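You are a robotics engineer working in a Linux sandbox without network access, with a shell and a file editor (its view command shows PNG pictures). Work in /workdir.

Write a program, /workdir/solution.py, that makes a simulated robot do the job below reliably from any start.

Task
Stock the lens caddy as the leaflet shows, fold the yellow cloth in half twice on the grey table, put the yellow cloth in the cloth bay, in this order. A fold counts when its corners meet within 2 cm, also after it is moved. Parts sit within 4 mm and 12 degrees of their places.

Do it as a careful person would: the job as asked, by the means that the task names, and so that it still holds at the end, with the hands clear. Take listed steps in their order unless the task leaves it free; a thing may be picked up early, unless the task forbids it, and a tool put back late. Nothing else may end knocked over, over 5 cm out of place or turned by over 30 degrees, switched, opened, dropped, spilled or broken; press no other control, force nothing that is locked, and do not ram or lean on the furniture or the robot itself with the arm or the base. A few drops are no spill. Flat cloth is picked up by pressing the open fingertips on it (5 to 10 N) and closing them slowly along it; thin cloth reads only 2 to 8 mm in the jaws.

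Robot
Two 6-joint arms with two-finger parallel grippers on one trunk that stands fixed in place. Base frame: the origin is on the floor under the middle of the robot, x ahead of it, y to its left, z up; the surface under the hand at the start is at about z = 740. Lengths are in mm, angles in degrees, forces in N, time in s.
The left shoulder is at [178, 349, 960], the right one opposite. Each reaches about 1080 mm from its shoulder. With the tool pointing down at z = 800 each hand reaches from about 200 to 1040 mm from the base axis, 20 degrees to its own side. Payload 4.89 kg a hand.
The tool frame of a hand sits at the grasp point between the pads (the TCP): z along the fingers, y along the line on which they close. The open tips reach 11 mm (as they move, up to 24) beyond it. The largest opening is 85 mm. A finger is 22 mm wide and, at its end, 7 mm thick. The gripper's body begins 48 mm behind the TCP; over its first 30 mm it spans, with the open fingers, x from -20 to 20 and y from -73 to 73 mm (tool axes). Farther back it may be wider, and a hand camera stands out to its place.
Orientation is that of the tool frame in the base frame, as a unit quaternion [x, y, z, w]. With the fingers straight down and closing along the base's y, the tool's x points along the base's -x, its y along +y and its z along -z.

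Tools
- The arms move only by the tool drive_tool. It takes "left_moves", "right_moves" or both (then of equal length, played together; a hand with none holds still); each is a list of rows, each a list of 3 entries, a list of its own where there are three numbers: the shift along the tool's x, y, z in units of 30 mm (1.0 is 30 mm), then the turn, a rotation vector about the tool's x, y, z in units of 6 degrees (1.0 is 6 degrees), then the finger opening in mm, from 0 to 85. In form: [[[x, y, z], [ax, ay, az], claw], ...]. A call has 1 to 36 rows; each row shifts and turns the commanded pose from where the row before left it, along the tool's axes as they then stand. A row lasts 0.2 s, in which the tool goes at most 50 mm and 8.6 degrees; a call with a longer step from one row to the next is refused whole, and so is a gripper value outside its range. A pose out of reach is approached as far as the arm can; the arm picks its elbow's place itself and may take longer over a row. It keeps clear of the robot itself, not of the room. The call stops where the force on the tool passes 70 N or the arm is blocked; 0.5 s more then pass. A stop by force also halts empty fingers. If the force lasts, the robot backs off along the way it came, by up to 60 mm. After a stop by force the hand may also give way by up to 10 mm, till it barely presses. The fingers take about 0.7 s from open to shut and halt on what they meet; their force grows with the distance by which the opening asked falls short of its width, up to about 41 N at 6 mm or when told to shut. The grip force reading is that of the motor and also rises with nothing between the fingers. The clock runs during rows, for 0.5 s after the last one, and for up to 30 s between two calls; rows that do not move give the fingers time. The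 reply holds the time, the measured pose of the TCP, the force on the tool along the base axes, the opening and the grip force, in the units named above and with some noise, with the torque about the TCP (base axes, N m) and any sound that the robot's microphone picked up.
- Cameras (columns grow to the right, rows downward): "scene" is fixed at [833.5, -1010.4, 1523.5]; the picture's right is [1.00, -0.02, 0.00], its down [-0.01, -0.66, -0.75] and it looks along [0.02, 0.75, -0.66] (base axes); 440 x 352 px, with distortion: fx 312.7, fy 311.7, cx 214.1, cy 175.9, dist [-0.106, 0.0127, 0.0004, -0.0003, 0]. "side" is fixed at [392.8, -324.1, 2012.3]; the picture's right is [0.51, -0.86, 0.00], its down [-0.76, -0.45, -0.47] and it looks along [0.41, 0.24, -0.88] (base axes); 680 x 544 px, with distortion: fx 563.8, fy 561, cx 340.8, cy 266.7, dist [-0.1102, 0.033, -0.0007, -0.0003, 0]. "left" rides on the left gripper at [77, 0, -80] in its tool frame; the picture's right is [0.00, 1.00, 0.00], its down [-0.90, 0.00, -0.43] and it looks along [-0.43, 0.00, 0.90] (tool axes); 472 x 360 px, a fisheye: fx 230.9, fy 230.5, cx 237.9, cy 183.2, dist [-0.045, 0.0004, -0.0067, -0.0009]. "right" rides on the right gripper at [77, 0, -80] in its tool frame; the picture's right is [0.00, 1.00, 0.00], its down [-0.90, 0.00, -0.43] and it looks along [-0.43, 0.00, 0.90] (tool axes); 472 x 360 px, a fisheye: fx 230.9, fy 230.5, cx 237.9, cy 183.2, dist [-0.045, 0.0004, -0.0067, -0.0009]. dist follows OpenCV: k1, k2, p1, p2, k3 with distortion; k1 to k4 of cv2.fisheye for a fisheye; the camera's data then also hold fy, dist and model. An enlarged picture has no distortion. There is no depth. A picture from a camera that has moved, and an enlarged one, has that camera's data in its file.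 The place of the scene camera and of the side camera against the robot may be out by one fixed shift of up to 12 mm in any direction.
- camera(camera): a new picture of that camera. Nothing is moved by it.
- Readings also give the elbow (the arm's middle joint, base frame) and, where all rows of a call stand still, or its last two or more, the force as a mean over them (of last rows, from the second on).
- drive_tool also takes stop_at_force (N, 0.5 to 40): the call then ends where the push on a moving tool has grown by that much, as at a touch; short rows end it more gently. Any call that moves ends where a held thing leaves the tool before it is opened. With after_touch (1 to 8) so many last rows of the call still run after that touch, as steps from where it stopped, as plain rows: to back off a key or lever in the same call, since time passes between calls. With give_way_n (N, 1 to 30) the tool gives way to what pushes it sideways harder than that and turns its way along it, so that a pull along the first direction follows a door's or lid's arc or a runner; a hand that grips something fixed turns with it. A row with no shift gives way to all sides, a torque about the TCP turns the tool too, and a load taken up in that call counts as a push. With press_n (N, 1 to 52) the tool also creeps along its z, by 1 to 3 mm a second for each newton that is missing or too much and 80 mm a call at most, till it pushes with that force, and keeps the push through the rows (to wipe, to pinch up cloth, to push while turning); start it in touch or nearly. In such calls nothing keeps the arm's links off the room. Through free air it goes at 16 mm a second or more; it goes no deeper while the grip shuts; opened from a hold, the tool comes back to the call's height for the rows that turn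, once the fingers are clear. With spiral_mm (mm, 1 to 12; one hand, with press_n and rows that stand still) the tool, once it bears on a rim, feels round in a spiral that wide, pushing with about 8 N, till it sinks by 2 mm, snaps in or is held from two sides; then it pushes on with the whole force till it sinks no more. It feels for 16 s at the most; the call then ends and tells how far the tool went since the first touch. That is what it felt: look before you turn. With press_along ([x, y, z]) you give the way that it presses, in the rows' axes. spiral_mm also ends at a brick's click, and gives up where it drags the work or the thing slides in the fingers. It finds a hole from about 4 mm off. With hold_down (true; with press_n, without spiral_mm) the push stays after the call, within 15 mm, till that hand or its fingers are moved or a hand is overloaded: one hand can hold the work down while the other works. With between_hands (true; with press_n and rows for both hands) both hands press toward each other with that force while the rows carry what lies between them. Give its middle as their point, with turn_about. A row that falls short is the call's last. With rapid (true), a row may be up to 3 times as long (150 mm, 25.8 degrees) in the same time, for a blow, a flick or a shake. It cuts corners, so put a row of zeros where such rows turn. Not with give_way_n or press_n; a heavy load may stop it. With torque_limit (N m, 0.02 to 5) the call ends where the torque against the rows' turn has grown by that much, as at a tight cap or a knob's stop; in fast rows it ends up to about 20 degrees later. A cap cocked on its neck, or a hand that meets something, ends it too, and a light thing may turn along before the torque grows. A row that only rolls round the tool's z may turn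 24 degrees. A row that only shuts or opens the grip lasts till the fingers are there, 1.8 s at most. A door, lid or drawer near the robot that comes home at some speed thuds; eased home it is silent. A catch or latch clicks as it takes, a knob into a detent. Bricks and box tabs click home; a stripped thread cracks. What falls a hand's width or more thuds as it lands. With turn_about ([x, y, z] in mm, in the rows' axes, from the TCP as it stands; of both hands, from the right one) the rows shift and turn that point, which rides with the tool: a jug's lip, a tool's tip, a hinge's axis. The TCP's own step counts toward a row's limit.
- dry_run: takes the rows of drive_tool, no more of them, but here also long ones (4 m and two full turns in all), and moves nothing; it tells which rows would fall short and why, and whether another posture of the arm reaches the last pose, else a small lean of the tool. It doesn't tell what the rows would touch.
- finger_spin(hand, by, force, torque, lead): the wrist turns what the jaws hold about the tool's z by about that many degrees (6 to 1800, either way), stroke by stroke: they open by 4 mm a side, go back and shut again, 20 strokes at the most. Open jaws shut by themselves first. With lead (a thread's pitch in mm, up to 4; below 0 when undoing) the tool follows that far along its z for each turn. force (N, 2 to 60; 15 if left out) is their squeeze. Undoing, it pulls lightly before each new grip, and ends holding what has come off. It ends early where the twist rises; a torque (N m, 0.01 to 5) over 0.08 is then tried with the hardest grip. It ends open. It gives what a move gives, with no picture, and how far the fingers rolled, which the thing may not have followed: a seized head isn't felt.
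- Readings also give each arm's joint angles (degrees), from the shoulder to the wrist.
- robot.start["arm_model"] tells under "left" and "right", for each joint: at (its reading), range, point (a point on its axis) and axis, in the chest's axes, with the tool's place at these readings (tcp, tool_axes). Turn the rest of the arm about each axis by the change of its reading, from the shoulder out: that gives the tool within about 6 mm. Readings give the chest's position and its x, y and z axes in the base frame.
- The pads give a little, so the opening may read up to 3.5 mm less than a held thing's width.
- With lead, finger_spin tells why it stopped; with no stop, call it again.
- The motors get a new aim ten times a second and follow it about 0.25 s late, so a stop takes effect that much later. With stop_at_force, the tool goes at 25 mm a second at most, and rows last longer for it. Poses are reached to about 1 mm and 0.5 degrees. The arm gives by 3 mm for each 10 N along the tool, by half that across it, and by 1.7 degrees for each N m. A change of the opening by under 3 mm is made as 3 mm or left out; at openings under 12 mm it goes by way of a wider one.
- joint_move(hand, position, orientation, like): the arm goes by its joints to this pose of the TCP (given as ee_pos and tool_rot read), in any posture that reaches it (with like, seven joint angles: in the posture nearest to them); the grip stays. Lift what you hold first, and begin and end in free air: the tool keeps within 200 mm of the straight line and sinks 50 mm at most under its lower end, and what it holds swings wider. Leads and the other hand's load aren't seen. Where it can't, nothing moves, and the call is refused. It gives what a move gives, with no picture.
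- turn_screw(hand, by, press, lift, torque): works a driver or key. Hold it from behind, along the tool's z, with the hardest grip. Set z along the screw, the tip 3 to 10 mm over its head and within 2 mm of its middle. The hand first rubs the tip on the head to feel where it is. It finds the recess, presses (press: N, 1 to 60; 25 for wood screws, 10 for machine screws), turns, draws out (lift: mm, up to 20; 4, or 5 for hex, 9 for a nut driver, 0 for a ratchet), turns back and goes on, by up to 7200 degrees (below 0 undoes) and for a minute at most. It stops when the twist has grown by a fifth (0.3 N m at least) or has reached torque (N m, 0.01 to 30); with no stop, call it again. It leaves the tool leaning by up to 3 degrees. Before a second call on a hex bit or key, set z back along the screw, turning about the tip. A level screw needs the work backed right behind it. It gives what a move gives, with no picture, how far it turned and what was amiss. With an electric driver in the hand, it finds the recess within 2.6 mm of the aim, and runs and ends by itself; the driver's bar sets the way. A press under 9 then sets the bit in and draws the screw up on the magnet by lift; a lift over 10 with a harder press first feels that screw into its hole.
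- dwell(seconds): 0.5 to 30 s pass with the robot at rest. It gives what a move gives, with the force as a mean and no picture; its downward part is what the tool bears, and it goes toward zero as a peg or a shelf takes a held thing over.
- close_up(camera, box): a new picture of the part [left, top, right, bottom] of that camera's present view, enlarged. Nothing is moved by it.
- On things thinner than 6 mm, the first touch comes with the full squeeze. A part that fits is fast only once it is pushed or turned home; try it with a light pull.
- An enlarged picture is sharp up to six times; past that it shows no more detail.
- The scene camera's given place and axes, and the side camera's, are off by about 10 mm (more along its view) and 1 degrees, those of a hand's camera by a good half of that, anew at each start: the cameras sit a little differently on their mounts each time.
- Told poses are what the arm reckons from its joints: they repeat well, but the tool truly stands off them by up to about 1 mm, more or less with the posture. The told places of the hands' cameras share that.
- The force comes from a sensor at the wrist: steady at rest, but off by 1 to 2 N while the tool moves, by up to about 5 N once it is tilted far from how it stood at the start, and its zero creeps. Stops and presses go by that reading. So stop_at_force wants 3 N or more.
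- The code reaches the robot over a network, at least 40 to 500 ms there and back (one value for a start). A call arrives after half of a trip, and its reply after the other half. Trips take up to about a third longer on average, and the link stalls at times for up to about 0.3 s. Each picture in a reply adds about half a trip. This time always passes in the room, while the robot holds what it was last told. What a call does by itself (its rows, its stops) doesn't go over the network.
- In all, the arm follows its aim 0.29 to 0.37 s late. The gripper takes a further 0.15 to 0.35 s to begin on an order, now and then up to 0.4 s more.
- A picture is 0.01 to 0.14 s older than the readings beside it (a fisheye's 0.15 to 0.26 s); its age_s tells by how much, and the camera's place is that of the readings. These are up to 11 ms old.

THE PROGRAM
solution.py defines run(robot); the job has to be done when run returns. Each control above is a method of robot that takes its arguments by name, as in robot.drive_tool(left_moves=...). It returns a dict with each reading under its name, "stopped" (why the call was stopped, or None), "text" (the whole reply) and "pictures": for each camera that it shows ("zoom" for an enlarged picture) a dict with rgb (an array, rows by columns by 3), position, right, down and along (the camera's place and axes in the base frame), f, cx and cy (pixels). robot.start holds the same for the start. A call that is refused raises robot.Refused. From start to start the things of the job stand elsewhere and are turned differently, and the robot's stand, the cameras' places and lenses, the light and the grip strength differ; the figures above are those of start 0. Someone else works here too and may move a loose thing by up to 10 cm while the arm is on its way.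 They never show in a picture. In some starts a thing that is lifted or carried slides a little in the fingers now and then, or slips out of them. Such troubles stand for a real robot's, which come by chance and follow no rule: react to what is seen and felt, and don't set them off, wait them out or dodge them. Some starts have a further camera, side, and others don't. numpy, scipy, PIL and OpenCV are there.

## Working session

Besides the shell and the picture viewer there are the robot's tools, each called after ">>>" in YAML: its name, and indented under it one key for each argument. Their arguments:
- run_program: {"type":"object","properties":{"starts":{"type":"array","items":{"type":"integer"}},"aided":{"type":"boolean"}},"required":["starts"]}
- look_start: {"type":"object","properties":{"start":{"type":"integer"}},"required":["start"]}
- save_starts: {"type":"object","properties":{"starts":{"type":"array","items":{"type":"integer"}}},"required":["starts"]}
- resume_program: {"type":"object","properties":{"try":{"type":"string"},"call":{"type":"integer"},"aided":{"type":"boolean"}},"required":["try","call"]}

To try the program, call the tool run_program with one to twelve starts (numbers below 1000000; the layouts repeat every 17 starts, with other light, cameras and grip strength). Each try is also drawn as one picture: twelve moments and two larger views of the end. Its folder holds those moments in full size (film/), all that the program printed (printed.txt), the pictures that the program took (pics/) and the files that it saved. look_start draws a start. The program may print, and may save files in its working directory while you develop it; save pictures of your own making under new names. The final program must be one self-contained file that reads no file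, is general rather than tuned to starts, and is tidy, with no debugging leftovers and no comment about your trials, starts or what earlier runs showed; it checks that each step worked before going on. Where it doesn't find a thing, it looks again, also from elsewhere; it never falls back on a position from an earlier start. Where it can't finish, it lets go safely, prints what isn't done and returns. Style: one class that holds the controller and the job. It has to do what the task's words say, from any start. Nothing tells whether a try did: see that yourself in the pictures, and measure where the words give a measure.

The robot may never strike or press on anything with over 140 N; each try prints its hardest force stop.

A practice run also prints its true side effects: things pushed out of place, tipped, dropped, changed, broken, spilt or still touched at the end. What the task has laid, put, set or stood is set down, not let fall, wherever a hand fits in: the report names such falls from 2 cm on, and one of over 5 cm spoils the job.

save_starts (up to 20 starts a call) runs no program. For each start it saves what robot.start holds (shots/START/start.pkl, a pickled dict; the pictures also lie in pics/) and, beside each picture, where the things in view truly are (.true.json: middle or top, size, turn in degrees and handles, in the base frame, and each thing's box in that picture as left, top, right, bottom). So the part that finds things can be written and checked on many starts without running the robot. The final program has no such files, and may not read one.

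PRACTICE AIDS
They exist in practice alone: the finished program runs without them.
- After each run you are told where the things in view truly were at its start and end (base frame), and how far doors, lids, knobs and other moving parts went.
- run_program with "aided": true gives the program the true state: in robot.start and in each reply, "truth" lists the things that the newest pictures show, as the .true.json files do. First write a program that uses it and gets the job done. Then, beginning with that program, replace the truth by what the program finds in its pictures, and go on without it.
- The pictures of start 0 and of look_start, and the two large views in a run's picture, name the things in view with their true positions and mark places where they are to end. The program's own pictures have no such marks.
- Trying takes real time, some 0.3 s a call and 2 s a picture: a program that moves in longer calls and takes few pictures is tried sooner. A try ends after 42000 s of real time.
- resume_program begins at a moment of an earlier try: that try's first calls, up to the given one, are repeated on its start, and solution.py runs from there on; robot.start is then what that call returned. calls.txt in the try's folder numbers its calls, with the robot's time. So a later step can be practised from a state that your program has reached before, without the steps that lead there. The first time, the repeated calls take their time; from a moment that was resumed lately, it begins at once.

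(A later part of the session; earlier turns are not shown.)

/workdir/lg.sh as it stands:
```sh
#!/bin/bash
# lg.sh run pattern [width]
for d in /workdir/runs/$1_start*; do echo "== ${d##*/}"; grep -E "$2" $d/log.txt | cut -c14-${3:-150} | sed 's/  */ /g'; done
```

```bash
cd /workdir && cat src/45_spot.py
```

```text
    def surface(self, name, body):
        """Points all over a part."""
        heights, radii = np.array([point[:2] for point in PARTS[name]["profile"]], float).T
        angle = np.linspace(0, 2 * np.pi, 16, endpoint=False)
        ring = np.stack([np.cos(angle), np.sin(angle), 0 * angle], -1)
        heights = np.maximum.accumulate(heights) + 1e-3 * np.arange(len(heights))
        points = [np.interp(z, heights, radii) * ring + z * UP for z in np.linspace(0, self.height(name), 13)]
        return body[0] + body[1].apply(np.concatenate(points))

    def without(self, picture, names):
        """The picture with these parts marked as hiding what lies behind them."""
        clear = picture["open"].copy()
        for name in names:
            pixels = np.clip(self.project(picture, self.surface(name, self.parts[name])), -3000, 3000)
            hull = cv2.convexHull(pixels.astype(np.int32))
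            cv2.fillConvexPoly(clear, hull, 0.0)
            cv2.polylines(clear, [hull], True, 0.0, 3)
        return dict(picture, open=clear)

    def shows(self, picture, points):
        """Whether the points are in view, not far off and not behind the fingers."""
        points = np.atleast_2d(points)
        near = np.linalg.norm(points - picture["eye"], axis=-1) < 620
        return np.mean(near & (self.sample(picture["open"], self.project(picture, points)) > 0.99)) > 0.8

    def hints(self, name, pictures, level, count):
        """The places on a level over the table at which the pictures agree on a part's telling colour."""
        colour = PARTS[name]["mark"][0]
        grid = self.plane(self.table[0], self.table[1], 4.0, TABLE_Z + level)
        hint = self.share(pictures, [self.coloured(picture, colour) for picture in pictures], grid)[0]
        hint = ndimage.gaussian_filter(hint, 1.5) - 0.7 * ndimage.gaussian_filter(hint, 9.0)
        for other, body in self.parts.items():
            middle = body[0] + body[1].apply(self.height(other) / 2 * UP)
            hint[np.linalg.norm(grid[..., :2] - middle[:2], axis=-1) < PARTS[other]["hole"][2] + 8] = 0
        hint[grid[..., 1] < self.table[1][1] - 900] = 0
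        peaks = (hint == ndimage.maximum_filter(hint, 7)) & (hint > 0.1)
        return grid[peaks][np.argsort(-hint[peaks])[:4 * count if colour == "speck" else count]]

    def rate(self, name, pictures, bodies, span, pitch):
        """Shifts each guess at a part to where the pictures together fit it best; the best first, with scores."""
        shifts = self.plane((-span, -span), (span + 0.1, span + 0.1), pitch, 0).reshape(-1, 3)
        shape, found = self.part_shape(name), []
        for body in bodies:
            views = [picture for picture in pictures if self.shows(picture, body[0] + body[1].apply(30 * UP))]
            views = sorted(views, key=lambda picture: np.linalg.norm(picture["eye"] - body[0]))[:4]
            if views:
                scores = sum(self.sweep(picture, shape, body, shifts, pitch) for picture in views) / (len(views) + 0.4)
                found.append((scores.max(), (body[0] + shifts[scores.argmax()], body[1])))
        return sorted(found, key=lambda entry: -entry[0])

    def resting(self, name, mark, heading, tilt):
        """A part tilted towards a heading, with its mark over this place and its lowest point on the ground."""
        rotation = Rotation.from_euler("ZY", [heading, tilt], degrees=True)
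        foot = mark - rotation.apply(PARTS[name]["mark"][1] * UP)
        points = self.surface(name, (foot, rotation))
        lowest = points[points[:, 2].argmin()]
        return foot + (self.ground(mark if tilt % 90 == 0 else lowest) - lowest[2]) * UP, rotation

    def spot_part(self, name, pictures):
        """A part that stands upright, or None."""
        places = self.hints(name, pictures, PARTS[name]["mark"][1], 6)
        found = self.rate(name, pictures, [self.resting(name, place, 0, 0) for place in places], 12, 3.0)
        self.note("spot", name, [(round(float(s), 2), b[0].round().tolist()) for s, b in found[:3]])
        for score, body in found[:4]:
            body = body if score > 0.45 else score > 0.2 and self.inspect(name, body, 12)
            if body:
                return body
        return None

    def spot_fallen(self, name, pictures):
        """A part that lies, leans or stands on its head, or None."""
        radius = PARTS[name]["hole"][2]
        places = [*self.hints(name, pictures, radius + 3, 3), *self.hints(name, pictures, FOAM_TOP + radius, 2)]
        guesses = [self.resting(name, place, heading, 90) for place in places for heading in range(0, 360, 20)]
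        guesses += [self.resting(name, place, 0, tilt) for place in places for tilt in (0, 180)]
        tried = []
        for score, body in self.rate(name, pictures, guesses, 16, 4.0):
            mark = body[0] + body[1].apply(PARTS[name]["mark"][1] * UP)
            if len(tried) < 3 and score > 0.08 and all(np.linalg.norm(mark - other) > 50 for other in tried):
                tried.append(mark)
                self.note("fallen?", name, score, body[0], body[1].apply(UP))
                found = self.inspect_fallen(name, mark)
                if found:
                    return found
        return None

    def inspect_fallen(self, name, mark):
        """Looks from three sides at a part that may lie in any way near a place."""
        pictures = []
        for turn, lean in ((0, 0), (70, 22), (-70, 22)):
            if self.go_see(mark, 280, turn, lean):
                pictures.append(self.without(self.look(WORKER, mark + 105 * AROUND), set(self.parts) - {name}))
        ways = [(heading, 90) for heading in range(0, 360, 10)] + [(0, 0), (0, 180)]
        ways += [(heading, tilt) for tilt in (15, 32, 50, 65, 78, 102, 115, 130) for heading in range(0, 360, 20)]
        guesses = [self.resting(name, mark, *way) for way in ways]
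        guesses += [(foot + lift * UP, rotation) for foot, rotation in guesses[:36] for lift in (-18, 10, 20)]
        shape, fits = self.part_shape(name), []
        for _, body in self.rate(name, pictures, guesses, 16, 4.0)[:10]:
            for reach in (5.0, 3.0, 1.5, 1.0):
                matches = [self.match(picture, shape, body, reach) for picture in pictures]
                body, quality = self.solve(matches, body, [5, 5, 5, 8, 8, 0], body[1])
            fits += [(score * quality, body) for score, _ in self.rate(name, pictures, [body], 0, 1.5)]
        score, body = max(fits, key=lambda fit: fit[0], default=(0, None))
        for picture in pictures[:3] if body else ():
            self.note("fallen", name, score, body[0], body[1].apply(UP), picture=picture, shape=shape, body=body)
        return body if score > 0.22 else None

    def ground(self, place):
        """The height of what a thing at this place would stand on."""
        local = self.caddy[1].inv().apply(np.r_[place[:2], TABLE_Z] - self.caddy[0])
        if (np.abs(local[:2]) > CADDY_HALF).any():
            return TABLE_Z
        sunk = any(np.hypot(*(local[:2] - part["hole"][:2])) < part["hole"][2] / 2 for part in PARTS.values())
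        return TABLE_Z + (CADDY_FLOOR if sunk or local[1] > BAY_MIDDLE[1] - BAY_HALF[1] else FOAM_TOP)

    def fit_part(self, name, picture, body, span):
        """An upright part as a picture shows it within span of a place, or None."""
        shape = self.part_shape(name)
        nearer = [other for other, (place, _) in self.parts.items() if other != name
                  and np.linalg.norm(place - picture["eye"]) < np.linalg.norm(body[0] - picture["eye"])]
        picture = self.without(picture, nearer)
        body, score = self.search(picture, shape, body, span, 2.0)
        body, quality = self.align(picture, shape, body, [2, 2, 0, 0, 0, 0])
        self.note("fit", name, score, quality, body[0], picture=picture, shape=shape, body=body)
        return body if score > 0.27 and quality > 0.55 else None

    def go_see(self, point, distance, turn, lean):
        """Brings the working hand's camera to bear on a point; tells whether it could."""
        for more in range(0, 150, 25):
            pose = self.viewpoint(WORKER, point, distance + more, self.bearing(WORKER, point) + turn, lean)
            if pose is not None:
                return not self.travel(WORKER, pose, rest=2)
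        return False

    def inspect(self, name, body, span):
        """Looks closely, from one side after another, for an upright part near a place."""
        for turn in (0, 60, -60):
            if self.go_see(body[0] + 30 * UP, 250, turn, 25):
                found = self.fit_part(name, self.look(WORKER, self.around(name, body, span)), body, span)
                if found:
                    return found
        return None

    def around(self, name, body, span):
        """Points that bound a part wherever it is within span."""
        return (self.surface(name, body)[::4, None] + (span + 6) * AROUND).reshape(-1, 3)

    def overview(self):
        """Pictures of the end of the table that the caddy and the parts are on."""
        (front, _), (back, left) = self.table
        near, far = [[(x, left - y, lean) for y in (110, 370, 630)] for x, lean in ((front + 110, 0), (back - 150, 10))]
        return self.survey(WORKER, near + far[::-1])

    def find_caddy(self, pictures):
        """Finds the caddy anew, and with it the parts that it holds."""
        body = self.spot_caddy(pictures)
        if body is None:
            return False
        self.caddy = body
        if not self.mount[WORKER].any():
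            return self.calibrate(WORKER)
        for turn in (0, 70, -70):
            if self.go_see(self.in_caddy(FOAM_MIDDLE), 330, turn, 0) and self.follow_caddy(self.look(WORKER), 16):
                return True
        return False

    def follow_caddy(self, picture, span):
        """Brings the caddy's place up to date from a picture; tells whether the picture showed it."""
        if self.held:
            self.carried()
        body, quality = self.fit_caddy(self.without(picture, self.parts), span)
        self.note("caddy", quality, body[0], body[1].as_euler("ZYX", degrees=True)[0], picture=self.without(picture, self.parts), shape=self.caddy_shape, body=body)
        if quality < 0.55:
            return False
        self.caddy = body
        self.parts.update({name: (self.hole(name), Rotation.identity()) for name in self.stocked})
        return True

    def find_things(self):
        """Finds the caddy, the cloth and every loose part anew."""
        self.parts = {}
        for _ in range(3):
            pictures = self.overview()
            if self.find_caddy(pictures):
                break
        else:
            raise self.Unfinished("the caddy was not found")
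        pictures = [self.mounted(picture, self.mount[WORKER]) for picture in pictures]
        grid = self.plane(self.table[0], self.table[1], 8.0, TABLE_Z + 20)
        yellow = self.share(pictures, [self.coloured(picture, "yellow") for picture in pictures], grid)[0]
        self.heap = grid[ndimage.binary_opening(yellow > 0.5, iterations=2)]
        for spot in (self.spot_part, self.spot_fallen):
            for name in sorted(PARTS, key=lambda name: PARTS[name]["mark"][0] == "speck"):
                body = name not in self.parts and spot(name, pictures)
                if body:
                    self.parts[name] = body
```

```bash
cd /workdir && cat src/50_stock.py; cat base.py | head -150
```

```text
    # ------------------------------------------------------- stocking the caddy

    def obstacles(self, name):
        """Points on the caddy and on every part but this one."""
        top = self.plane(-CADDY_HALF, CADDY_HALF + 1, 7.0, CADDY_TOP).reshape(-1, 3)
        wall = (CADDY_HALF - np.abs(top[:, :2])).min(1) < 5
        foam = top[top[:, 1] < BAY_MIDDLE[1] - BAY_HALF[1]] - (CADDY_TOP - FOAM_TOP) * UP
        parts = [self.surface(other, body) for other, body in self.parts.items() if other != name]
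        return np.vstack([self.in_caddy(top[wall]), self.in_caddy(foam), self.heap, *parts])

    def grasp(self, name, foot, yaw, pitch):
        """The pose that has an upright part at this place between the pads."""
        height, width = PARTS[name]["hold"]
        pose = np.array([0, 0, 0, yaw, pitch, 0], float)
        lean = np.radians(abs(pitch))
        pinch = foot + (height + 10 * np.cos(lean) + 11 * np.sin(lean)) * UP
        pose[:3] = pinch - self.attitude(pose).apply((self.tip_length(width) - 10) * UP)
        return pose

    def room(self, pose, opening, points):
        """The room round the working hand on its way down to a pose, up to 12 mm; below zero it can't go there."""
        way = [self.raised(pose, by) for by in (0, 15, 35, 60, 125)]
        if self.corners(pose, opening)[:, 2].min() < TABLE_Z + 1:
            return -1.0
        if not all(self.fits(WORKER, passed, 0, opening) for passed in way):
            return -1.0
        return min(12.0, *(self.gap(passed, opening, points) for passed in way[:4]))

    def roomiest(self, name, pose_at, opening):
        """Of the poses that a function gives for each yaw, the one with the most room, and that room."""
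        place = pose_at(0)[:3]
        points = self.obstacles(name)
        points = points[np.linalg.norm(points[:, :2] - place[:2], axis=1) < 260]
        poses = {turn: pose_at(self.bearing(WORKER, place) + turn) for turn in range(-140, 141, 10)}
        rooms = {turn: self.room(pose, opening, points) - abs(turn) / 100 for turn, pose in poses.items()}
        turn = max(rooms, key=rooms.get)
        return rooms[turn], poses[turn]

    def plan(self, name):
        """The pose and opening with which to pick a part so that it can also be set into its hole."""
        width, plans = PARTS[name]["hold"][1], []
        for pitch in (0, 10, -10, 20, -20, 30, 40):
            put = self.roomiest(name, lambda yaw: self.grasp(name, self.hole(name), yaw, pitch), width + RELEASE)[0]
            for spare in (18, 9):
                room, pose = self.roomiest(name, lambda yaw: self.grasp(name, self.parts[name][0], yaw, pitch), width + spare)
                if room > -0.9:
                    plans.append((min(room, put + 2, spare / 2) - abs(pitch) / 10, pose, width + spare))
            if plans and max(plan[0] for plan in plans) > 5:
                break
        self.note("plan", name, *max(plans, key=lambda plan: plan[0], default=[None]))
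        return max(plans, key=lambda plan: plan[0])[1:] if plans else None

    def unmoved(self, picture):
        """Whether the loose parts in this picture still are where they were seen."""
        for name, body in self.parts.items():
            clear = self.without(picture, set(self.parts) - {name})
            if name not in self.stocked and self.shows(clear, self.surface(name, body)):
                if self.search(picture, self.part_shape(name), body, 8, 2.0)[1] < 0.2:
                    self.note("moved", name, picture=picture, shape=self.part_shape(name), body=body)
                    return False
        return True

    def pick(self, name):
        """Takes an upright part up; tells whether it is in the hand."""
        found = self.inspect(name, self.parts[name], 14)
        if found is None or not self.unmoved(self.look(WORKER)):
            return False
        self.parts[name] = found
        plan = self.plan(name)
        if plan is None:
            return False
        pose, self.opening[WORKER] = plan
        height = PARTS[name]["hold"][0]
        if self.travel(WORKER, self.raised(pose, CARRY - height), pose[2] + CARRY, rest=2):
            return False
        for rise in (self.height(name) + 8 - height, 0):
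            found = self.fit_part(name, self.look(WORKER, self.around(name, self.parts[name], 8)), self.parts[name], 8)
            if found is not None:
                self.parts[name] = found
                pose = self.grasp(name, found[0], *pose[3:5])
            if found is None or self.lower(self.raised(pose, rise)) > 2:
                self.go(WORKER, self.raised(pose, CARRY))
                return False
        return self.take(name)

    def lower(self, pose, step=5.0):
        """Brings the working hand over a pose and down to it till it touches; returns the height left."""
        over = np.r_[pose[:2], self.pose(WORKER)[2], pose[3:]]
        self.go(WORKER, over, pose, step=step, rest=2, stop_at_force=6)
        return self.pose(WORKER)[2] - pose[2]

    def take(self, name):
        """Shuts the fingers on a part and lifts it; tells whether it came along."""
        self.jaws({WORKER: PARTS[name]["hold"][1] - SQUEEZE}, 5)
        self.note("grip", name, self.width(WORKER), self.now[WORKER + "_grip_force"], self.now[WORKER + "_force"])
        here, (foot, rotation) = self.pose(WORKER), self.parts[name]
        back = self.attitude(here).inv()
        axis = self.unit(back.apply(rotation.apply(UP)) * [1, 0, 1])
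        swing = Rotation.from_euler("y", np.arctan2(axis[0], axis[2]))
        self.held, self.in_hand = name, (back.apply(foot - here[:3]) * [1, 0, 1], swing)
        if self.holds():
            self.go(WORKER, self.raised(here, 10), step=5.0)
        if self.holds():
            self.go(WORKER, self.raised(here, TABLE_Z + CARRY - min(foot[2], here[2])), step=25.0, rest=2)
        return self.holds()

    def holds(self):
        """Whether the jaws still stand on the part. If they don't, the hand is opened and drawn up."""
        if self.held and "left the tool" in (self.now["stopped"] or ""):
            self.jaws({WORKER: self.opening[WORKER]}, 4)
        if self.held and not self.opening[WORKER] + 1.0 < self.width(WORKER) < PARTS[self.held]["hold"][1] + 7:
            self.note("LOST", self.held, self.width(WORKER), self.pose(WORKER))
            self.let_go()
        return self.held is not None

    def let_go(self):
        """Opens the fingers a little and draws them straight up."""
        self.jaws({WORKER: max(PARTS[self.held]["hold"][1], self.width(WORKER)) + RELEASE}, 4)
        self.held = None
        here = self.pose(WORKER)
        self.go(WORKER, self.raised(here, max(0.0, TABLE_Z + 165 - here[2])), step=25.0, rest=2)

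    def carried(self):
        """The held part as it stands in the room now."""
        pose = self.pose(WORKER)
        rotation = self.attitude(pose)
        self.parts[self.held] = pose[:3] + rotation.apply(self.in_hand[0]), rotation * self.in_hand[1]
        return self.parts[self.held]

    def fit_held(self, picture):
        """Sees how far the part has slid in the fingers; tells whether it could be made out."""
        name = self.held
        pose, outline = self.pose(WORKER), self.part_shape(name)
        rotation = self.attitude(pose)
        pinch, (foot, upright) = pose[:3] + rotation.apply(12 * UP), self.carried()
        squash = max(0.0, 1 - (self.width(WORKER) + 1.2) / PARTS[name]["hold"][1])
        across = upright.inv().apply(rotation.apply([0, 1, 0]))

        def shape(picture, body):
            points, tangents, _ = outline(picture, body)
            points = points - squash * np.outer(points @ across, across)
            telling = np.abs(tangents @ across) > 0.6
            telling |= np.arange(len(points)) % 4 == 0
            return points[telling], tangents[telling], {}

        slides = self.plane((-8, -8), (8.1, 18), 1.0, 0)[..., [0, 2, 1]]
        fits = []
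        for tilt in (0, -6, 6, -12, 12, -18, 18):
            swing = Rotation.from_rotvec(rotation.apply([0, tilt, 0]), degrees=True)
            start = pinch + swing.apply(foot - pinch), swing * upright
            scores = self.sweep(picture, shape, start, rotation.apply(slides.reshape(-1, 3)), 1.0)
            scores = scores.reshape(slides.shape[:2])
            peaks = scores == ndimage.maximum_filter(scores, 4)
            for slide in slides[peaks][np.argsort(-scores[peaks])[:1 if tilt else 4]]:
                body = start[0] + rotation.apply(slide), start[1]
                body, quality = self.align(picture, shape, body, [0.5, 0, 0.5, 0, 1 if tilt else 0, 0], (1.0,), rotation)
                score = self.sweep(picture, shape, body, np.zeros((1, 3)), 0.5)[0] + quality / 3
                fits.append((score - 0.004 * np.linalg.norm(slide) - (0.07 + 0.003 * abs(tilt) if tilt else 0), quality, tilt, body))
        score, quality, tilt, body = max(fits, key=lambda fit: fit[0])
        self.note("held", name, score, quality, rotation.inv().apply(body[0] - foot), tilt, self.width(WORKER), picture=picture, shape=shape, body=body)
        if score < 0.45:
            return False
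        self.in_hand = rotation.inv().apply(body[0] - pose[:3]), rotation.inv() * body[1]
        self.carried()
        return True

    def placing(self, foot, yaw, tilt=0.0):
        """The pose at this yaw that has the held part's foot at a place, upright or at a tilt."""
        axis = self.in_hand[1].apply(UP)
        upright = np.degrees(np.arctan2(-axis[0], -axis[2]))
        pose = np.array([0, 0, 0, yaw, upright - np.sign(upright) * tilt, 0])
        pose[:3] = foot - self.attitude(pose).apply(self.in_hand[0])
        return pose

    def insert(self):
        """Sets the held part into its hole; tells whether it went home."""
        name = self.held
        for _ in range(2):
            room, pose = self.roomiest(name, lambda yaw: self.placing(self.hole(name), yaw), PARTS[name]["hold"][1] + RELEASE)
            pose = self.raised(pose, CARRY)
            if room < -0.9 or self.travel(WORKER, pose, pose[2], step=30.0, rest=2) or not self.holds():
                return False
            picture = self.look(WORKER)
            self.fit_held(picture)
            if self.follow_caddy(picture, 12):
                break
            self.find_things()
        else:
            return False
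        for rise in (FOAM_TOP + 8, FOAM_TOP + 2):
            if self.lower(self.placing(self.hole(name) + rise * UP, pose[3])) > 2:
                self.go(WORKER, self.raised(self.pose(WORKER), 6), rest=2)
            if not self.holds():
                return False
            view = [self.around(name, self.carried(), 8), self.around(name, (self.hole(name), self.caddy[1]), 30)]
            picture = self.look(WORKER, np.vstack(view))
            self.fit_held(picture)
            if not self.follow_caddy(picture, 4) and not self.follow_caddy(self.look(WORKER), 8):
                return False
        home = self.placing(self.hole(name), pose[3])
        self.settle(WORKER, self.raised(home, FOAM_TOP))
        left = self.lower(self.raised(home, -4), 2.0) - 4
        self.note("insert", name, self.pose(WORKER) - home, self.now[WORKER + "_force"])
        if left > 5 and self.holds():
            down = self.attitude(home).inv().apply(-UP).tolist()
            self.drive({WORKER: self.still(WORKER, 4)}, press_n=9, spiral_mm=4, press_along=down)
            self.note("spiral", self.pose(WORKER) - home)
        return self.holds() and self.pose(WORKER)[2] < home[2] + 7

    def seated(self, name, picture):
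        """Whether a picture shows a part sitting upright at the bottom of its hole."""
        shape, home = self.part_shape(name), (self.hole(name), Rotation.identity())
        self.parts[name] = home
        nearer = [other for other in self.parts if other != name and self.height(other) > self.height(name) - 25]
        clear = self.without(picture, nearer)
        body, quality = self.align(clear, shape, home, [1, 1, 2, 1, 1, 0])
        score = self.sweep(clear, shape, body, np.zeros((1, 3)), 1.5)[0]
        self.note("seated", name, score, quality, body[0] - home[0], self.tilt(body), picture=picture, shape=shape, body=body)
        return quality > 0.55 and score > 0.25 and np.linalg.norm(body[0] - home[0]) < 4 and self.tilt(body) < 8

    def check_seat(self, name):
        """Looks, from one side after another, whether a part sits in its hole, and keeps the count."""
        home = self.hole(name), self.caddy[1]
        self.stocked.discard(name)
        for turn in (0, 90, -90):
            if self.go_see(home[0] + 40 * UP, 240, turn, 15) and self.seated(name, self.look(WORKER, self.around(name, home, 15))):
                self.stocked.add(name)
                return True
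        return False

    def set_down(self):
        """Stands the held part on a free place of the table, or lays it there if it can't be turned so far."""
        name, here = self.held, self.pose(WORKER)
        self.go(WORKER, self.raised(here, max(0.0, TRAVEL_Z - here[2])), step=25.0, rest=2)
        if not self.holds():
            return
        self.fit_held(self.look(WORKER))
        tilt, radius = (0, 0) if abs(self.placing(here[:3], 0)[4]) < 72 else (90, PARTS[name]["hole"][2] - 1)
        places = self.plane(self.table[1] - [np.ptp(self.table[:, 0]) - 70, 680], self.table[1] - 70, 20.0, TABLE_Z).reshape(-1, 3)
        free = np.linalg.norm(places[:, None, :2] - self.obstacles(name)[::3, :2], axis=-1).min(1)
        free *= [self.ground(place) == TABLE_Z for place in places]
        order = np.argsort(np.linalg.norm(places - here[:3], axis=1) / 20 - np.minimum(free, 85))
        options = [self.roomiest(name, lambda yaw: self.placing(place + radius * UP, yaw, tilt), PARTS[name]["hold"][1] + RELEASE)
                   for place in places[order[:24:3]]]
        pose = max(options, key=lambda option: min(option[0], 8))[1]
        self.travel(WORKER, self.raised(pose, CARRY), step=25.0, rest=2)
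        if self.holds():
            self.fit_held(self.look(WORKER))
            pose = self.placing(self.carried()[0] * [1, 1, 0] + (TABLE_Z + radius) * UP, pose[3], tilt)
            self.lower(self.raised(pose, 12))
            self.lower(self.raised(pose, -12), 2.0)
        if self.holds():
            self.note("set down", name, self.carried()[0], self.tilt(self.carried()), self.pose(WORKER))
            self.let_go()

    def take_fallen(self, name):
        """Takes a fallen part up in a way that lets the hand turn it upright; tells whether it is held."""
        body, (height, width) = self.parts[name], PARTS[name]["hold"]
        axis, points, plans = body[1].apply(UP), self.obstacles(name), []
        floor = self.surface(name, body)[:, 2].min() + 2.5
        for yaw in self.wrap(self.heading(axis) + np.arange(0, 360, 30), self.bearing(WORKER, body[0])):
            ahead, aside, up = self.turn(-yaw).apply(axis)
            swing = np.degrees(np.arctan2(ahead, up))
            swing -= 90 * np.sign(swing) * (abs(swing) > 125)
            for pitch, along, spare in product(range(-60, 61, 10), (8, 0, 16), (22, 12)):
                if abs(aside) < 0.1 and -66 < pitch + swing < 52:
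                    pose = np.array([0, 0, 0, yaw, pitch, 0], float)
                    pose[:3] = body[0] + (height + along) * axis - self.attitude(pose).apply((self.tip_length(width) - 10) * UP)
                    lift = max(0.0, floor - self.corners(pose, width)[:32, 2].min())
                    room = self.room(self.raised(pose, lift), width + spare, points)
                    ease = min(room, spare / 2) - max(abs(pitch), abs(pitch + swing)) / 10 - abs(along - 8) / 8
                    plans += [(ease, self.raised(pose, lift), width + spare)] if room >= 0 else []
        self.note("fallen plan", name, *max(plans, key=lambda plan: plan[0], default=[None]))
        if not plans:
            return False
        _, pose, self.opening[WORKER] = max(plans, key=lambda plan: plan[0])
        if self.travel(WORKER, self.raised(pose, CARRY)) or self.lower(pose) > 4:
            self.go(WORKER, self.raised(pose, CARRY))
            return False
        return self.take(name)

    def stock(self, name):
        """Puts one part into its hole; tells whether it sits there."""
        for attempt in range(7):
            if attempt or name not in self.parts:
                self.opening[WORKER] = 85.0
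                self.note("again", name, picture=self.look(WORKER))
                self.find_things()
            if name not in self.parts:
                if attempt > 1:
                    return False
            elif np.linalg.norm(self.parts[name][0] - self.hole(name)) < 6 and self.check_seat(name):
                return True
            elif self.tilt(self.parts[name]) > 8:
                self.take_fallen(name)
            elif self.pick(name) and self.insert():
                self.let_go()
                if self.check_seat(name):
                    return True
            if self.holds():
                self.set_down()
        return False

import numpy as np, cv2, time, pickle
from scipy.spatial.transform import Rotation as Rot

def down(yaw=0.0, pitch=0.0):
    """tool down; yaw about base z; pitch>0 tilts fingers toward the side opposite to the camera"""
    return Rot.from_euler('z', yaw, degrees=True) * Rot.from_quat([0,1,0,0]) * Rot.from_euler('y', -pitch, degrees=True)

class Base:
    def __init__(s, robot):
        s.r = robot; s.last = robot.start
        s.open = {h: 85.0 for h in ('left','right')}
    def pose(s, h):
        return np.array(s.last[h+'_ee_pos'], float), Rot.from_quat(s.last[h+'_tool_rot'])
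    def rows(s, h, way, step=45., turn=8., n=None):
        p, R = s.pose(h); out = []
        for (q, Q, g) in way:
            q = np.array(q, float); rv = (R.inv()*Q).as_rotvec()
            k = n or max(1, int(np.ceil(max(np.linalg.norm(q-p)/step, np.degrees(np.linalg.norm(rv))/turn))))
            for i in range(k):
                d = R.inv().apply((q-p)/(k-i))
                out.append([(d/30).tolist(), (np.degrees(rv)/k/6).tolist(), float(g)])
                p = p + R.apply(d); R = R*Rot.from_rotvec(rv/k)
        return out
    def go(s, h, p, R=None, g=None, step=45., turn=8., **kw):
        if R is None: R = s.pose(h)[1]
        if g is None: g = s.open[h]
        s.open[h] = g
        rows = s.rows(h, [(p,R,g)], step, turn)
        while rows:
            s.last = s.r.drive_tool(**{h+'_moves': rows[:36]}, **kw); rows = rows[36:]
            if s.last['stopped']: print('STOP', s.last['stopped']); break
        return s.last
    def show(s, h, tag=''):
        l = s.last
        print(tag, 't', l['time_s'], l[h+'_ee_pos'], l[h+'_tool_rot'], 'F', l[h+'_force'], 'w', l[h+'_gripper_width'], l[h+'_grip_force'], l[h+'_joint angles'], l['stopped'], list(l['pictures']))
    def cloth(s, r=None):
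        for t in (r or s.last).get('truth', []):
            if t['name']=='yellow cloth': return t
    def drive(s, h, rows, **kw):
        s.last = s.r.drive_tool(**{h+'_moves': rows}, **kw); s.open[h]=rows[-1][2]
        return s.last
    def still(s, g, n=1): return [[[0,0,0],[0,0,0],float(g)]]*n
    def cl(s, tag='', r=None):
        c = s.cloth(r)
        print(tag, 'cloth', None if c is None else (np.array(c['own_corners']).astype(int).tolist(), c['top_z'], c['lies_open']))
        return None if c is None else np.array(c['own_corners'])
    def pinch(s, h, p, yaw, g=40, f=7, dg=5):
        s.go(h, [*p[:2],800], down(yaw), g)
        s.go(h, [*p[:2],772], down(yaw), g, step=15)
        s.drive(h, s.still(g,3), press_n=f); s.show(h,'pressed')
        s.drive(h, [s.still(x)[0] for x in list(np.arange(g-dg,0,-dg))+[0,0,0]], press_n=f); s.show(h,'shut')
def proj(c, P):
    d = np.asarray(P, float) - c['position']
    q = np.stack([d@c['right'], d@c['down'], d@c['along']], -1)
    if c.get('model') == 'fisheye':
        r = np.hypot(q[...,0], q[...,1]); t = np.arctan2(r, q[...,2]); k = c['dist']
        s = t*(1+k[0]*t**2+k[1]*t**4+k[2]*t**6+k[3]*t**8)/np.maximum(r,1e-9)
    else: s = 1/q[...,2]
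    return np.stack([c['cx']+c['f']*q[...,0]*s, c['cy']+c.get('fy',c['f'])*q[...,1]*s], -1)
def camof(b,h):
    p,R=b.pose(h); c=dict(b.r.start['pictures'][h])
    c.update(position=p+R.apply([77,0,-80]), right=R.apply([0,1,0]), down=R.apply([-.9031,0,-.4294]), along=R.apply([-.4294,0,.9031])); return c
def zoom(b,h,P,size):
    c=camof(b,h); u=proj(c,P); k=size/2*c['f']/np.linalg.norm(P-c['position'])
    return b.r.close_up(camera=h, box=[int(max(0,u[0]-k)),int(max(0,u[1]-k)),int(min(472,u[0]+k)),int(min(360,u[1]+k))])
```

>>> run_program:
  starts: [1,2,4,6,7,8]
  aided: true

```text
start 1: the program ran to its end; ended at 1499 s after 784 calls; force stops 0; side effects: none; picture: runs/010_start1/film.png
truly, at the start (base frame, mm): lens caddy middle [747.0, 116.0, 754.0], turned -105.0 degrees; spare lens middle [621.0, 337.0, 761.0], turned -152.0 degrees; air blower middle [508.0, 126.0, 789.0], turned -51.0 degrees; wipes tin middle [744.0, 332.0, 768.0], turned -39.0 degrees; lens fluid bottle middle [516.0, 258.0, 780.0], turned 106.0 degrees; swab tube middle [533.0, 204.0, 778.0], turned -127.0 degrees; lens brush middle [687.0, 280.0, 778.0], turned 57.0 degrees; inspection torch middle [868.0, 274.0, 777.0], turned -145.0 degrees; yellow cloth middle [609.0, -263.0, 754.0], its own corners [[617.0, -139.0, 742.0], [644.0, -228.0, 741.0], [660.0, -372.0, 741.0], [596.0, -252.0, 778.0]], 21% lying open; grey table top [699.0, -155.0, 740.0], turned -90.0 degrees; cloth bay top [813.0, 98.0, 744.0], turned -105.0 degrees
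truly, at the end (base frame, mm): lens caddy middle [747.0, 116.0, 754.0], turned -105.0 degrees; spare lens middle [708.0, 182.0, 765.0], turned -107.0 degrees; air blower middle [692.0, 119.0, 793.0], turned -56.0 degrees; wipes tin middle [678.0, 67.0, 772.0], turned -122.0 degrees; lens fluid bottle middle [642.0, 209.0, 784.0], turned 60.0 degrees; swab tube middle [631.0, 162.0, 782.0], turned 172.0 degrees; lens brush middle [621.0, 122.0, 782.0], turned -69.0 degrees; inspection torch middle [688.0, 89.0, 775.0], turned -104.0 degrees; yellow cloth middle [609.0, -263.0, 754.0], its own corners [[617.0, -139.0, 742.0], [644.0, -228.0, 741.0], [660.0, -372.0, 741.0], [596.0, -252.0, 778.0]], 21% lying open; grey table top [699.0, -155.0, 740.0], turned -90.0 degrees; cloth bay top [813.0, 98.0, 744.0], turned -105.0 degrees

start 2: the program ran to its end; ended at 1531 s after 813 calls; force stops 0; side effects: none; picture: runs/010_start2/film.png
truly, at the start (base frame, mm): lens caddy middle [814.0, 152.0, 754.0], turned -91.0 degrees; spare lens middle [566.0, 1.0, 761.0], turned -147.0 degrees; air blower middle [735.0, -4.0, 789.0], turned 119.0 degrees; wipes tin middle [647.0, 381.0, 768.0], turned -11.0 degrees; lens fluid bottle middle [581.0, 194.0, 780.0], turned -120.0 degrees; swab tube middle [595.0, 300.0, 778.0], turned -64.0 degrees; lens brush middle [785.0, 368.0, 778.0], turned -169.0 degrees; inspection torch middle [861.0, 303.0, 777.0], turned -105.0 degrees; yellow cloth middle [665.0, -258.0, 756.0], its own corners [[654.0, -147.0, 743.0], [656.0, -233.0, 741.0], [717.0, -368.0, 743.0], [676.0, -225.0, 764.0]], 25% lying open; grey table top [749.0, -155.0, 740.0], turned -90.0 degrees; cloth bay top [883.0, 150.0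, 744.0], turned -91.0 degrees; leaflet middle [893.0, -525.0, 873.0], turned -90.0 degrees
truly, at the end (base frame, mm): lens caddy middle [814.0, 152.0, 754.0], turned -91.0 degrees; spare lens middle [761.0, 208.0, 765.0], turned 175.0 degrees; air blower middle [865.0, 190.0, 764.0], turned 59.0 degrees; wipes tin middle [758.0, 90.0, 772.0], turned -77.0 degrees; lens fluid bottle middle [692.0, 218.0, 784.0], turned 164.0 degrees; swab tube middle [690.0, 170.0, 782.0], turned -107.0 degrees; lens brush middle [690.0, 127.0, 782.0], turned 90.0 degrees; inspection torch middle [688.0, 88.0, 781.0], turned -173.0 degrees; yellow cloth middle [665.0, -258.0, 756.0], its own corners [[654.0, -147.0, 743.0], [656.0, -233.0, 741.0], [717.0, -368.0, 743.0], [676.0, -225.0, 764.0]], 25% lying open; grey table top [749.0, -155.0, 740.0], turned -90.0 degrees; cloth bay top [883.0, 150.0, 744.0], turned -91.0 degrees

start 4: the program ran to its end; ended at 1966 s after 761 calls; force stops 0; side effects: care blower on the floor; picture: runs/010_start4/film.png
truly, at the start (base frame, mm): lens caddy middle [705.0, 203.0, 754.0], turned -89.0 degrees; spare lens middle [494.0, 17.0, 761.0], turned -1.0 degrees; air blower middle [477.0, 405.0, 789.0], turned 8.0 degrees; wipes tin middle [457.0, 327.0, 768.0], turned 104.0 degrees; lens fluid bottle middle [596.0, -21.0, 780.0], turned 26.0 degrees; swab tube middle [589.0, 65.0, 778.0], turned 51.0 degrees; lens brush middle [448.0, 172.0, 778.0], turned -138.0 degrees; inspection torch middle [513.0, 321.0, 777.0], turned -152.0 degrees; yellow cloth middle [551.0, -170.0, 754.0], its own corners [[542.0, -52.0, 743.0], [558.0, -146.0, 741.0], [599.0, -256.0, 741.0], [588.0, -156.0, 741.0]], 30%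 lying open; grey table top [649.0, -105.0, 740.0], turned -90.0 degrees; cloth bay top [774.0, 203.0, 744.0], turned -89.0 degrees; leaflet middle [793.0, -475.0, 873.0], turned -90.0 degrees
truly, at the end (base frame, mm): lens caddy middle [705.0, 203.0, 754.0], turned -89.0 degrees; spare lens middle [650.0, 256.0, 765.0], turned 95.0 degrees; air blower middle [276.0, 761.0, 20.0], turned -160.0 degrees; wipes tin middle [459.0, 281.0, 755.0], turned -43.0 degrees; lens fluid bottle middle [581.0, 265.0, 784.0], turned 176.0 degrees; swab tube middle [581.0, 216.0, 782.0], turned 28.0 degrees; lens brush middle [581.0, 176.0, 782.0], turned 145.0 degrees; inspection torch middle [581.0, 134.0, 781.0], turned 138.0 degrees; yellow cloth middle [551.0, -170.0, 754.0], its own corners [[542.0, -52.0, 743.0], [558.0, -146.0, 741.0], [599.0, -256.0, 741.0], [588.0, -156.0, 741.0]], 30% lying open; grey table top [649.0, -105.0, 740.0], turned -90.0 degrees; cloth bay top [774.0, 203.0, 744.0], turned -89.0 degrees; leaflet middle [793.0, -475.0, 873.0], turned -90.0 degrees

start 6: the program ran to its end; ended at 1111 s after 494 calls; force stops 0; side effects: none; picture: runs/010_start6/film.png
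truly, at the start (base frame, mm): lens caddy middle [796.0, 157.0, 754.0], turned -172.0 degrees; spare lens middle [637.0, 132.0, 761.0], turned -7.0 degrees; air blower middle [623.0, 394.0, 789.0], turned 94.0 degrees; wipes tin middle [688.0, 397.0, 768.0], turned -44.0 degrees; lens fluid bottle middle [644.0, -67.0, 780.0], turned -44.0 degrees; swab tube middle [584.0, 309.0, 778.0], turned -124.0 degrees; lens brush middle [648.0, 236.0, 778.0], turned -86.0 degrees; inspection torch middle [809.0, 433.0, 777.0], turned 118.0 degrees; yellow cloth middle [737.0, -190.0, 755.0], its own corners [[704.0, -82.0, 742.0], [724.0, -172.0, 741.0], [808.0, -261.0, 741.0], [763.0, -157.0, 741.0]], 26% lying open; grey table top [799.0, -105.0, 740.0], turned -90.0 degrees; cloth bay top [806.0, 89.0, 744.0], turned -172.0 degrees
truly, at the end (base frame, mm): lens caddy middle [790.0, 159.0, 754.0], turned -173.0 degrees; spare lens middle [838.0, 220.0, 765.0], turned 2.0 degrees; air blower middle [773.0, 213.0, 793.0], turned 79.0 degrees; wipes tin middle [719.0, 205.0, 772.0], turned -61.0 degrees; lens fluid bottle middle [837.0, 290.0, 784.0], turned -2.0 degrees; swab tube middle [789.0, 284.0, 782.0], turned 53.0 degrees; lens brush middle [747.0, 278.0, 782.0], turned -91.0 degrees; inspection torch middle [706.0, 273.0, 781.0], turned 77.0 degrees; yellow cloth middle [737.0, -190.0, 755.0], its own corners [[704.0, -82.0, 742.0], [724.0, -172.0, 741.0], [808.0, -261.0, 741.0], [763.0, -157.0, 741.0]], 26% lying open; grey table top [799.0, -105.0, 740.0], turned -90.0 degrees; cloth bay top [799.0, 91.0, 744.0], turned -173.0 degrees

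start 7: the program ran to its end; ended at 1962 s after 940 calls; force stops 0; side effects: none; picture: runs/010_start7/film.png
truly, at the start (base frame, mm): lens caddy middle [692.0, 111.0, 754.0], turned -92.0 degrees; spare lens middle [551.0, -91.0, 761.0], turned 45.0 degrees; air blower middle [458.0, 265.0, 789.0], turned -65.0 degrees; wipes tin middle [638.0, 314.0, 768.0], turned 55.0 degrees; lens fluid bottle middle [461.0, 137.0, 780.0], turned -122.0 degrees; swab tube middle [527.0, 275.0, 778.0], turned -165.0 degrees; lens brush middle [764.0, 288.0, 778.0], turned -108.0 degrees; inspection torch middle [660.0, -79.0, 777.0], turned -178.0 degrees; yellow cloth middle [564.0, -240.0, 756.0], its own corners [[543.0, -126.0, 741.0], [549.0, -217.0, 741.0], [615.0, -322.0, 741.0], [656.0, -252.0, 741.0]], 29% lying open; grey table top [649.0, -205.0, 740.0], turned -90.0 degrees; cloth bay top [761.0, 109.0, 744.0], turned -92.0 degrees
truly, at the end (base frame, mm): lens caddy middle [688.0, 115.0, 754.0], turned -91.0 degrees; spare lens middle [636.0, 171.0, 765.0], turned -1.0 degrees; air blower middle [634.0, 107.0, 793.0], turned -69.0 degrees; wipes tin middle [632.0, 52.0, 772.0], turned -8.0 degrees; lens fluid bottle middle [566.0, 182.0, 784.0], turned 101.0 degrees; swab tube middle [563.0, 132.0, 782.0], turned 140.0 degrees; lens brush middle [564.0, 90.0, 782.0], turned -38.0 degrees; inspection torch middle [562.0, 50.0, 781.0], turned 139.0 degrees; yellow cloth middle [564.0, -240.0, 756.0], its own corners [[543.0, -126.0, 741.0], [549.0, -217.0, 741.0], [615.0, -322.0, 741.0], [656.0, -252.0, 741.0]], 29% lying open; grey table top [649.0, -205.0, 740.0], turned -90.0 degrees; cloth bay top [757.0, 113.0, 744.0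], turned -91.0 degrees; leaflet middle [793.0, -575.0, 873.0], turned -90.0 degrees

start 8: the program ran to its end; ended at 746 s after 401 calls; force stops 0; side effects: none; picture: runs/010_start8/film.png
truly, at the start (base frame, mm): lens caddy middle [745.0, 207.0, 754.0], turned -112.0 degrees; spare lens middle [653.0, 470.0, 761.0], turned 121.0 degrees; air blower middle [486.0, 166.0, 789.0], turned -125.0 degrees; wipes tin middle [543.0, 401.0, 768.0], turned 8.0 degrees; lens fluid bottle middle [775.0, 454.0, 780.0], turned 23.0 degrees; swab tube middle [502.0, 342.0, 778.0], turned 29.0 degrees; lens brush middle [866.0, 416.0, 778.0], turned -115.0 degrees; inspection torch middle [492.0, 289.0, 777.0], turned 46.0 degrees; yellow cloth middle [603.0, -133.0, 758.0], its own corners [[613.0, -10.0, 742.0], [615.0, -103.0, 741.0], [648.0, -240.0, 741.0], [520.0, -163.0, 741.0]], 25% lying open; grey table top [699.0, -55.0, 740.0], turned -90.0 degrees; cloth bay top [809.0, 181.0, 744.0], turned -112.0 degrees; leaflet middle [843.0, -425.0, 873.0], turned -90.0 degrees
truly, at the end (base frame, mm): lens caddy middle [745.0, 207.0, 754.0], turned -112.0 degrees; spare lens middle [716.0, 280.0, 765.0], turned 149.0 degrees; air blower middle [692.0, 219.0, 793.0], turned -76.0 degrees; wipes tin middle [671.0, 169.0, 772.0], turned -39.0 degrees; lens fluid bottle middle [654.0, 313.0, 784.0], turned 72.0 degrees; swab tube middle [636.0, 268.0, 782.0], turned -43.0 degrees; lens brush middle [621.0, 229.0, 782.0], turned -79.0 degrees; inspection torch middle [604.0, 192.0, 781.0], turned 100.0 degrees; yellow cloth middle [603.0, -133.0, 758.0], its own corners [[613.0, -10.0, 742.0], [615.0, -103.0, 741.0], [648.0, -240.0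, 741.0], [520.0, -163.0, 741.0]], 25% lying open; grey table top [699.0, -55.0, 740.0], turned -90.0 degrees; cloth bay top [809.0, 181.0, 744.0], turned -112.0 degrees
```

```bash
cd /workdir && ./lg.sh 010 'DROPPED|RESULT|LOST|UNFIN|fallen|set down|again|moved|spiral' 135 | awk '!/ fallen [a-z]+ [a-z]+ / || (c++%3==0)' | head -150
```

```text
== 010_start1
c69 RESULT spare lens True
c99 n025 again air blower
c151 n044 again air blower
c205 n063 again air blower
c259 n082 again air blower
c313 n101 again air blower
c367 n120 again air blower
c420 RESULT air blower False
c445 RESULT wipes tin True
c458 DROPPED lens fluid bottle
c459 n152 again lens fluid bottle
c473 fallen? lens fluid bottle 0.38 [547.9,221.5,756.0] [-0.2,-1.0,0.0]
c479 n154 fallen lens fluid bottle 0.41 [542.9,224.3,756.5] [-0.0,-1.0,-0.0]
c479 fallen plan lens fluid bottle -5.00 [541.2,176.5,765.5,-92.1,-50.0,0.0] 54.00
c490 set down lens fluid bottle [539.9,307.9,741.2] 0.31 [528.6,307.7,789.7,2.7,41.0,-0.4]
c493 n159 again lens fluid bottle
c534 RESULT lens fluid bottle True
c564 n184 again swab tube
c614 n201 again swab tube
c664 n218 again swab tube
c682 RESULT swab tube True
c707 RESULT lens brush True
c720 DROPPED inspection torch
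c721 n235 again inspection torch
c735 fallen? inspection torch 0.24 [658.0,92.0,836.0] [0.0,0.0,-1.0]
c741 n239 fallen inspection torch 0.18 [664.6,93.9,770.1] [-0.2,0.0,1.0]
c742 n240 again inspection torch
c756 fallen? inspection torch 0.24 [658.0,92.0,836.0] [0.0,0.0,-1.0]
c762 n244 fallen inspection torch 0.16 [663.5,99.1,769.4] [-0.2,-0.1,1.0]
c763 n245 again inspection torch
c777 fallen? inspection torch 0.23 [658.0,92.0,836.0] [0.0,0.0,-1.0]
c783 n249 fallen inspection torch 0.17 [659.9,93.5,761.4] [0.0,0.1,1.0]
c783 RESULT inspection torch False
== 010_start2
c68 RESULT spare lens True
c81 DROPPED air blower
c82 n015 again air blower
c110 fallen? air blower 0.50 [825.5,220.6,763.5] [0.8,-0.6,0.0]
c116 n026 fallen air blower 0.65 [822.3,214.8,765.0] [0.9,-0.5,-0.0]
c117 n027 again air blower
c147 fallen? air blower 0.50 [825.5,220.6,763.5] [0.8,-0.6,0.0]
c153 n038 fallen air blower 0.64 [822.4,214.8,764.7] [0.9,-0.5,-0.0]
c154 n040 again air blower
c182 fallen? air blower 0.52 [825.5,220.6,763.5] [0.8,-0.6,0.0]
c188 n049 fallen air blower 0.64 [822.5,214.6,764.6] [0.9,-0.5,-0.0]
c188 fallen plan air blower None
c189 n052 again air blower
c217 fallen? air blower 0.51 [825.5,220.6,763.5] [0.8,-0.6,0.0]
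c223 n063 fallen air blower 0.64 [822.4,214.8,764.9] [0.9,-0.5,-0.0]
c224 n064 again air blower
c252 fallen? air blower 0.50 [825.5,220.6,763.5] [0.8,-0.6,0.0]
c258 n074 fallen air blower 0.64 [822.3,214.8,764.7] [0.9,-0.5,-0.0]
c259 n076 again air blower
c287 fallen? air blower 0.50 [825.5,220.6,763.5] [0.8,-0.6,0.0]
c293 n085 fallen air blower 0.65 [822.4,214.9,764.9] [0.9,-0.5,-0.0]
c293 fallen plan air blower None
c294 n088 again air blower
c322 fallen? air blower 0.52 [825.5,220.6,763.5] [0.8,-0.6,0.0]
c328 n099 fallen air blower 0.64 [822.2,214.8,765.0] [0.9,-0.5,-0.0]
c328 RESULT air blower False
c341 DROPPED wipes tin
c342 n103 again wipes tin
c370 fallen? air blower 0.51 [825.5,220.6,763.5] [0.8,-0.6,0.0]
c376 n113 fallen air blower 0.65 [822.5,214.9,765.0] [0.9,-0.5,-0.0]
c401 RESULT wipes tin True
c426 RESULT lens fluid bottle True
c456 n147 again swab tube
c482 fallen? air blower 0.51 [825.5,220.6,763.5] [0.8,-0.6,0.0]
c488 n156 fallen air blower 0.65 [822.5,214.9,764.8] [0.9,-0.5,-0.0]
c524 n173 again swab tube
c550 fallen? air blower 0.51 [821.5,220.6,763.5] [0.8,-0.6,0.0]
c556 n182 fallen air blower 0.62 [822.5,214.8,764.8] [0.9,-0.5,-0.0]
c592 n199 again swab tube
c618 fallen? air blower 0.52 [825.5,220.6,763.5] [0.8,-0.6,0.0]
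c624 n208 fallen air blower 0.67 [822.4,214.9,765.1] [0.9,-0.5,-0.0]
c660 n225 again swab tube
c686 fallen? air blower 0.53 [825.5,220.6,763.5] [0.8,-0.6,0.0]
c692 n234 fallen air blower 0.65 [822.6,214.8,764.8] [0.9,-0.5,-0.0]
c728 n251 again swab tube
c754 fallen? air blower 0.52 [825.5,220.6,763.5] [0.8,-0.6,0.0]
c760 n260 fallen air blower 0.61 [822.4,214.8,764.5] [0.9,-0.5,-0.0]
c764 RESULT swab tube True
c787 RESULT lens brush True
c812 RESULT inspection torch True
== 010_start4
c70 RESULT spare lens True
c83 DROPPED air blower
c84 n016 again air blower
c126 fallen? wipes tin 0.26 [390.0,-76.0,796.0] [0.0,0.0,-1.0]
c132 n033 fallen wipes tin 0.03 [448.1,-59.6,746.2] [-0.9,-0.0,-0.5]
c132 fallen? wipes tin 0.24 [582.0,64.0,796.0] [0.0,0.0,-1.0]
c138 n036 fallen wipes tin 0.02 [540.7,88.7,747.8] [1.0,-0.1,0.1]
c138 fallen? wipes tin 0.22 [390.0,-200.0,796.0] [0.0,0.0,-1.0]
c144 n039 fallen wipes tin 0.02 [397.0,-143.1,777.4] [0.0,-1.0,0.0]
c145 n041 again air blower
c187 fallen? wipes tin 0.33 [450.0,265.4,755.5] [0.5,0.9,0.0]
c193 n058 fallen wipes tin 0.18 [448.5,268.4,757.0] [0.7,0.7,-0.0]
c193 fallen? wipes tin 0.25 [582.0,64.0,796.0] [0.0,0.0,-1.0]
c199 n061 fallen wipes tin 0.02 [542.9,88.4,748.3] [1.0,-0.1,0.1]
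c199 fallen? wipes tin 0.24 [390.0,-100.0,796.0] [0.0,0.0,-1.0]
c205 n064 fallen wipes tin 0.03 [448.2,-93.6,746.4] [-0.9,-0.0,-0.5]
c206 n066 again air blower
c248 fallen? wipes tin 0.33 [450.0,265.4,755.5] [0.5,0.9,0.0]
c254 n083 fallen wipes tin 0.16 [448.4,268.5,757.9] [0.7,0.7,-0.0]
c254 fallen? wipes tin 0.25 [390.0,-72.0,796.0] [0.0,0.0,-1.0]
c260 n086 fallen wipes tin 0.02 [392.5,-48.9,766.1] [-0.0,-1.0,0.0]
c260 fallen? wipes tin 0.25 [582.0,64.0,796.0] [0.0,0.0,-1.0]
c266 n089 fallen wipes tin 0.02 [541.2,88.4,748.1] [1.0,-0.0,0.1]
c266 RESULT air blower False
c267 n091 again wipes tin
c309 fallen? wipes tin 0.32 [450.0,265.4,755.5] [0.5,0.9,0.0]
c315 n108 fallen wipes tin 0.19 [448.2,268.4,757.6] [0.7,0.7,-0.0]
c315 fallen? wipes tin 0.26 [582.0,64.0,796.0] [0.0,0.0,-1.0]
c321 n111 fallen wipes tin 0.02 [542.9,87.9,748.5] [1.0,-0.0,0.1]
c321 fallen? wipes tin 0.25 [390.0,-72.0,796.0] [0.0,0.0,-1.0]
c327 n114 fallen wipes tin 0.02 [443.3,-85.3,755.3] [-0.9,-0.0,-0.5]
c328 n116 again wipes tin
c368 fallen? wipes tin 0.30 [450.0,269.4,755.5] [0.5,0.9,0.0]
c374 n132 fallen wipes tin 0.19 [448.3,268.5,757.4] [0.7,0.7,-0.0]
c374 fallen? wipes tin 0.25 [390.0,-64.0,796.0] [0.0,0.0,-1.0]
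c380 n135 fallen wipes tin 0.02 [392.4,-24.7,766.4] [-0.0,-1.0,0.0]
c380 fallen? wipes tin 0.23 [582.0,64.0,796.0] [0.0,0.0,-1.0]
c386 n138 fallen wipes tin 0.02 [545.3,87.7,749.1] [1.0,0.0,0.0]
c387 n140 again wipes tin
c429 fallen? wipes tin 0.36 [586.0,60.0,796.0] [0.0,0.0,-1.0]
c435 n157 fallen wipes tin 0.01 [612.8,3.5,735.3] [-0.3,1.0,0.0]
c435 fallen? wipes tin 0.33 [450.0,265.4,755.5] [0.5,0.9,0.0]
c441 n160 fallen wipes tin 0.17 [448.4,268.8,757.0] [0.7,0.7,-0.0]
c441 fallen? wipes tin 0.25 [390.0,-76.0,796.0] [0.0,0.0,-1.0]
c447 n163 fallen wipes tin 0.03 [448.2,-55.6,746.0] [-0.9,0.0,-0.5]
c447 RESULT wipes tin False
c460 DROPPED lens fluid bottle
c461 n168 again lens fluid bottle
c499 fallen? lens fluid bottle 0.61 [628.0,150.1,778.0] [0.8,0.6,0.0]
c505 n183 fallen lens fluid bottle 0.48 [626.3,148.8,780.1] [0.8,0.6,-0.0]
c505 fallen? wipes tin 0.48 [630.0,152.0,818.0] [0.0,0.0,-1.0]
c511 n186 fallen wipes tin 0.03 [613.3,99.0,814.5] [0.2,0.9,-0.4]
c511 fallen? wipes tin 0.32 [450.0,265.4,755.5] [0.5,0.9,0.0]
c517 n189 fallen wipes tin 0.17 [448.3,268.8,757.7] [0.7,0.7,-0.0]
c517 fallen? wipes tin 0.24 [390.0,-64.0,796.0] [0.0,0.0,-1.0]
c523 n192 fallen wipes tin 0.02 [392.2,-24.6,766.3] [-0.0,-1.0,0.0]
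c534 set down lens fluid bottle [683.7,20.7,742.0] 0.24 [681.2,8.0,789.5,-102.3,-61.8,-0.4]
c537 n196 again lens fluid bottle
c579 fallen? wipes tin 0.33 [450.0,265.4,755.5] [0.5,0.9,0.0]
c585 n212 fallen wipes tin 0.17 [448.1,268.3,757.2] [0.7,0.7,-0.0]
c585 fallen? wipes tin 0.25 [390.0,-60.0,796.0] [0.0,0.0,-1.0]
c591 n215 fallen wipes tin 0.02 [448.5,-68.6,745.1] [-0.9,-0.0,-0.4]
c591 fallen? wipes tin 0.24 [582.0,64.0,796.0] [0.0,0.0,-1.0]
c597 n218 fallen wipes tin 0.02 [540.8,88.4,748.1] [1.0,-0.1,0.1]
```

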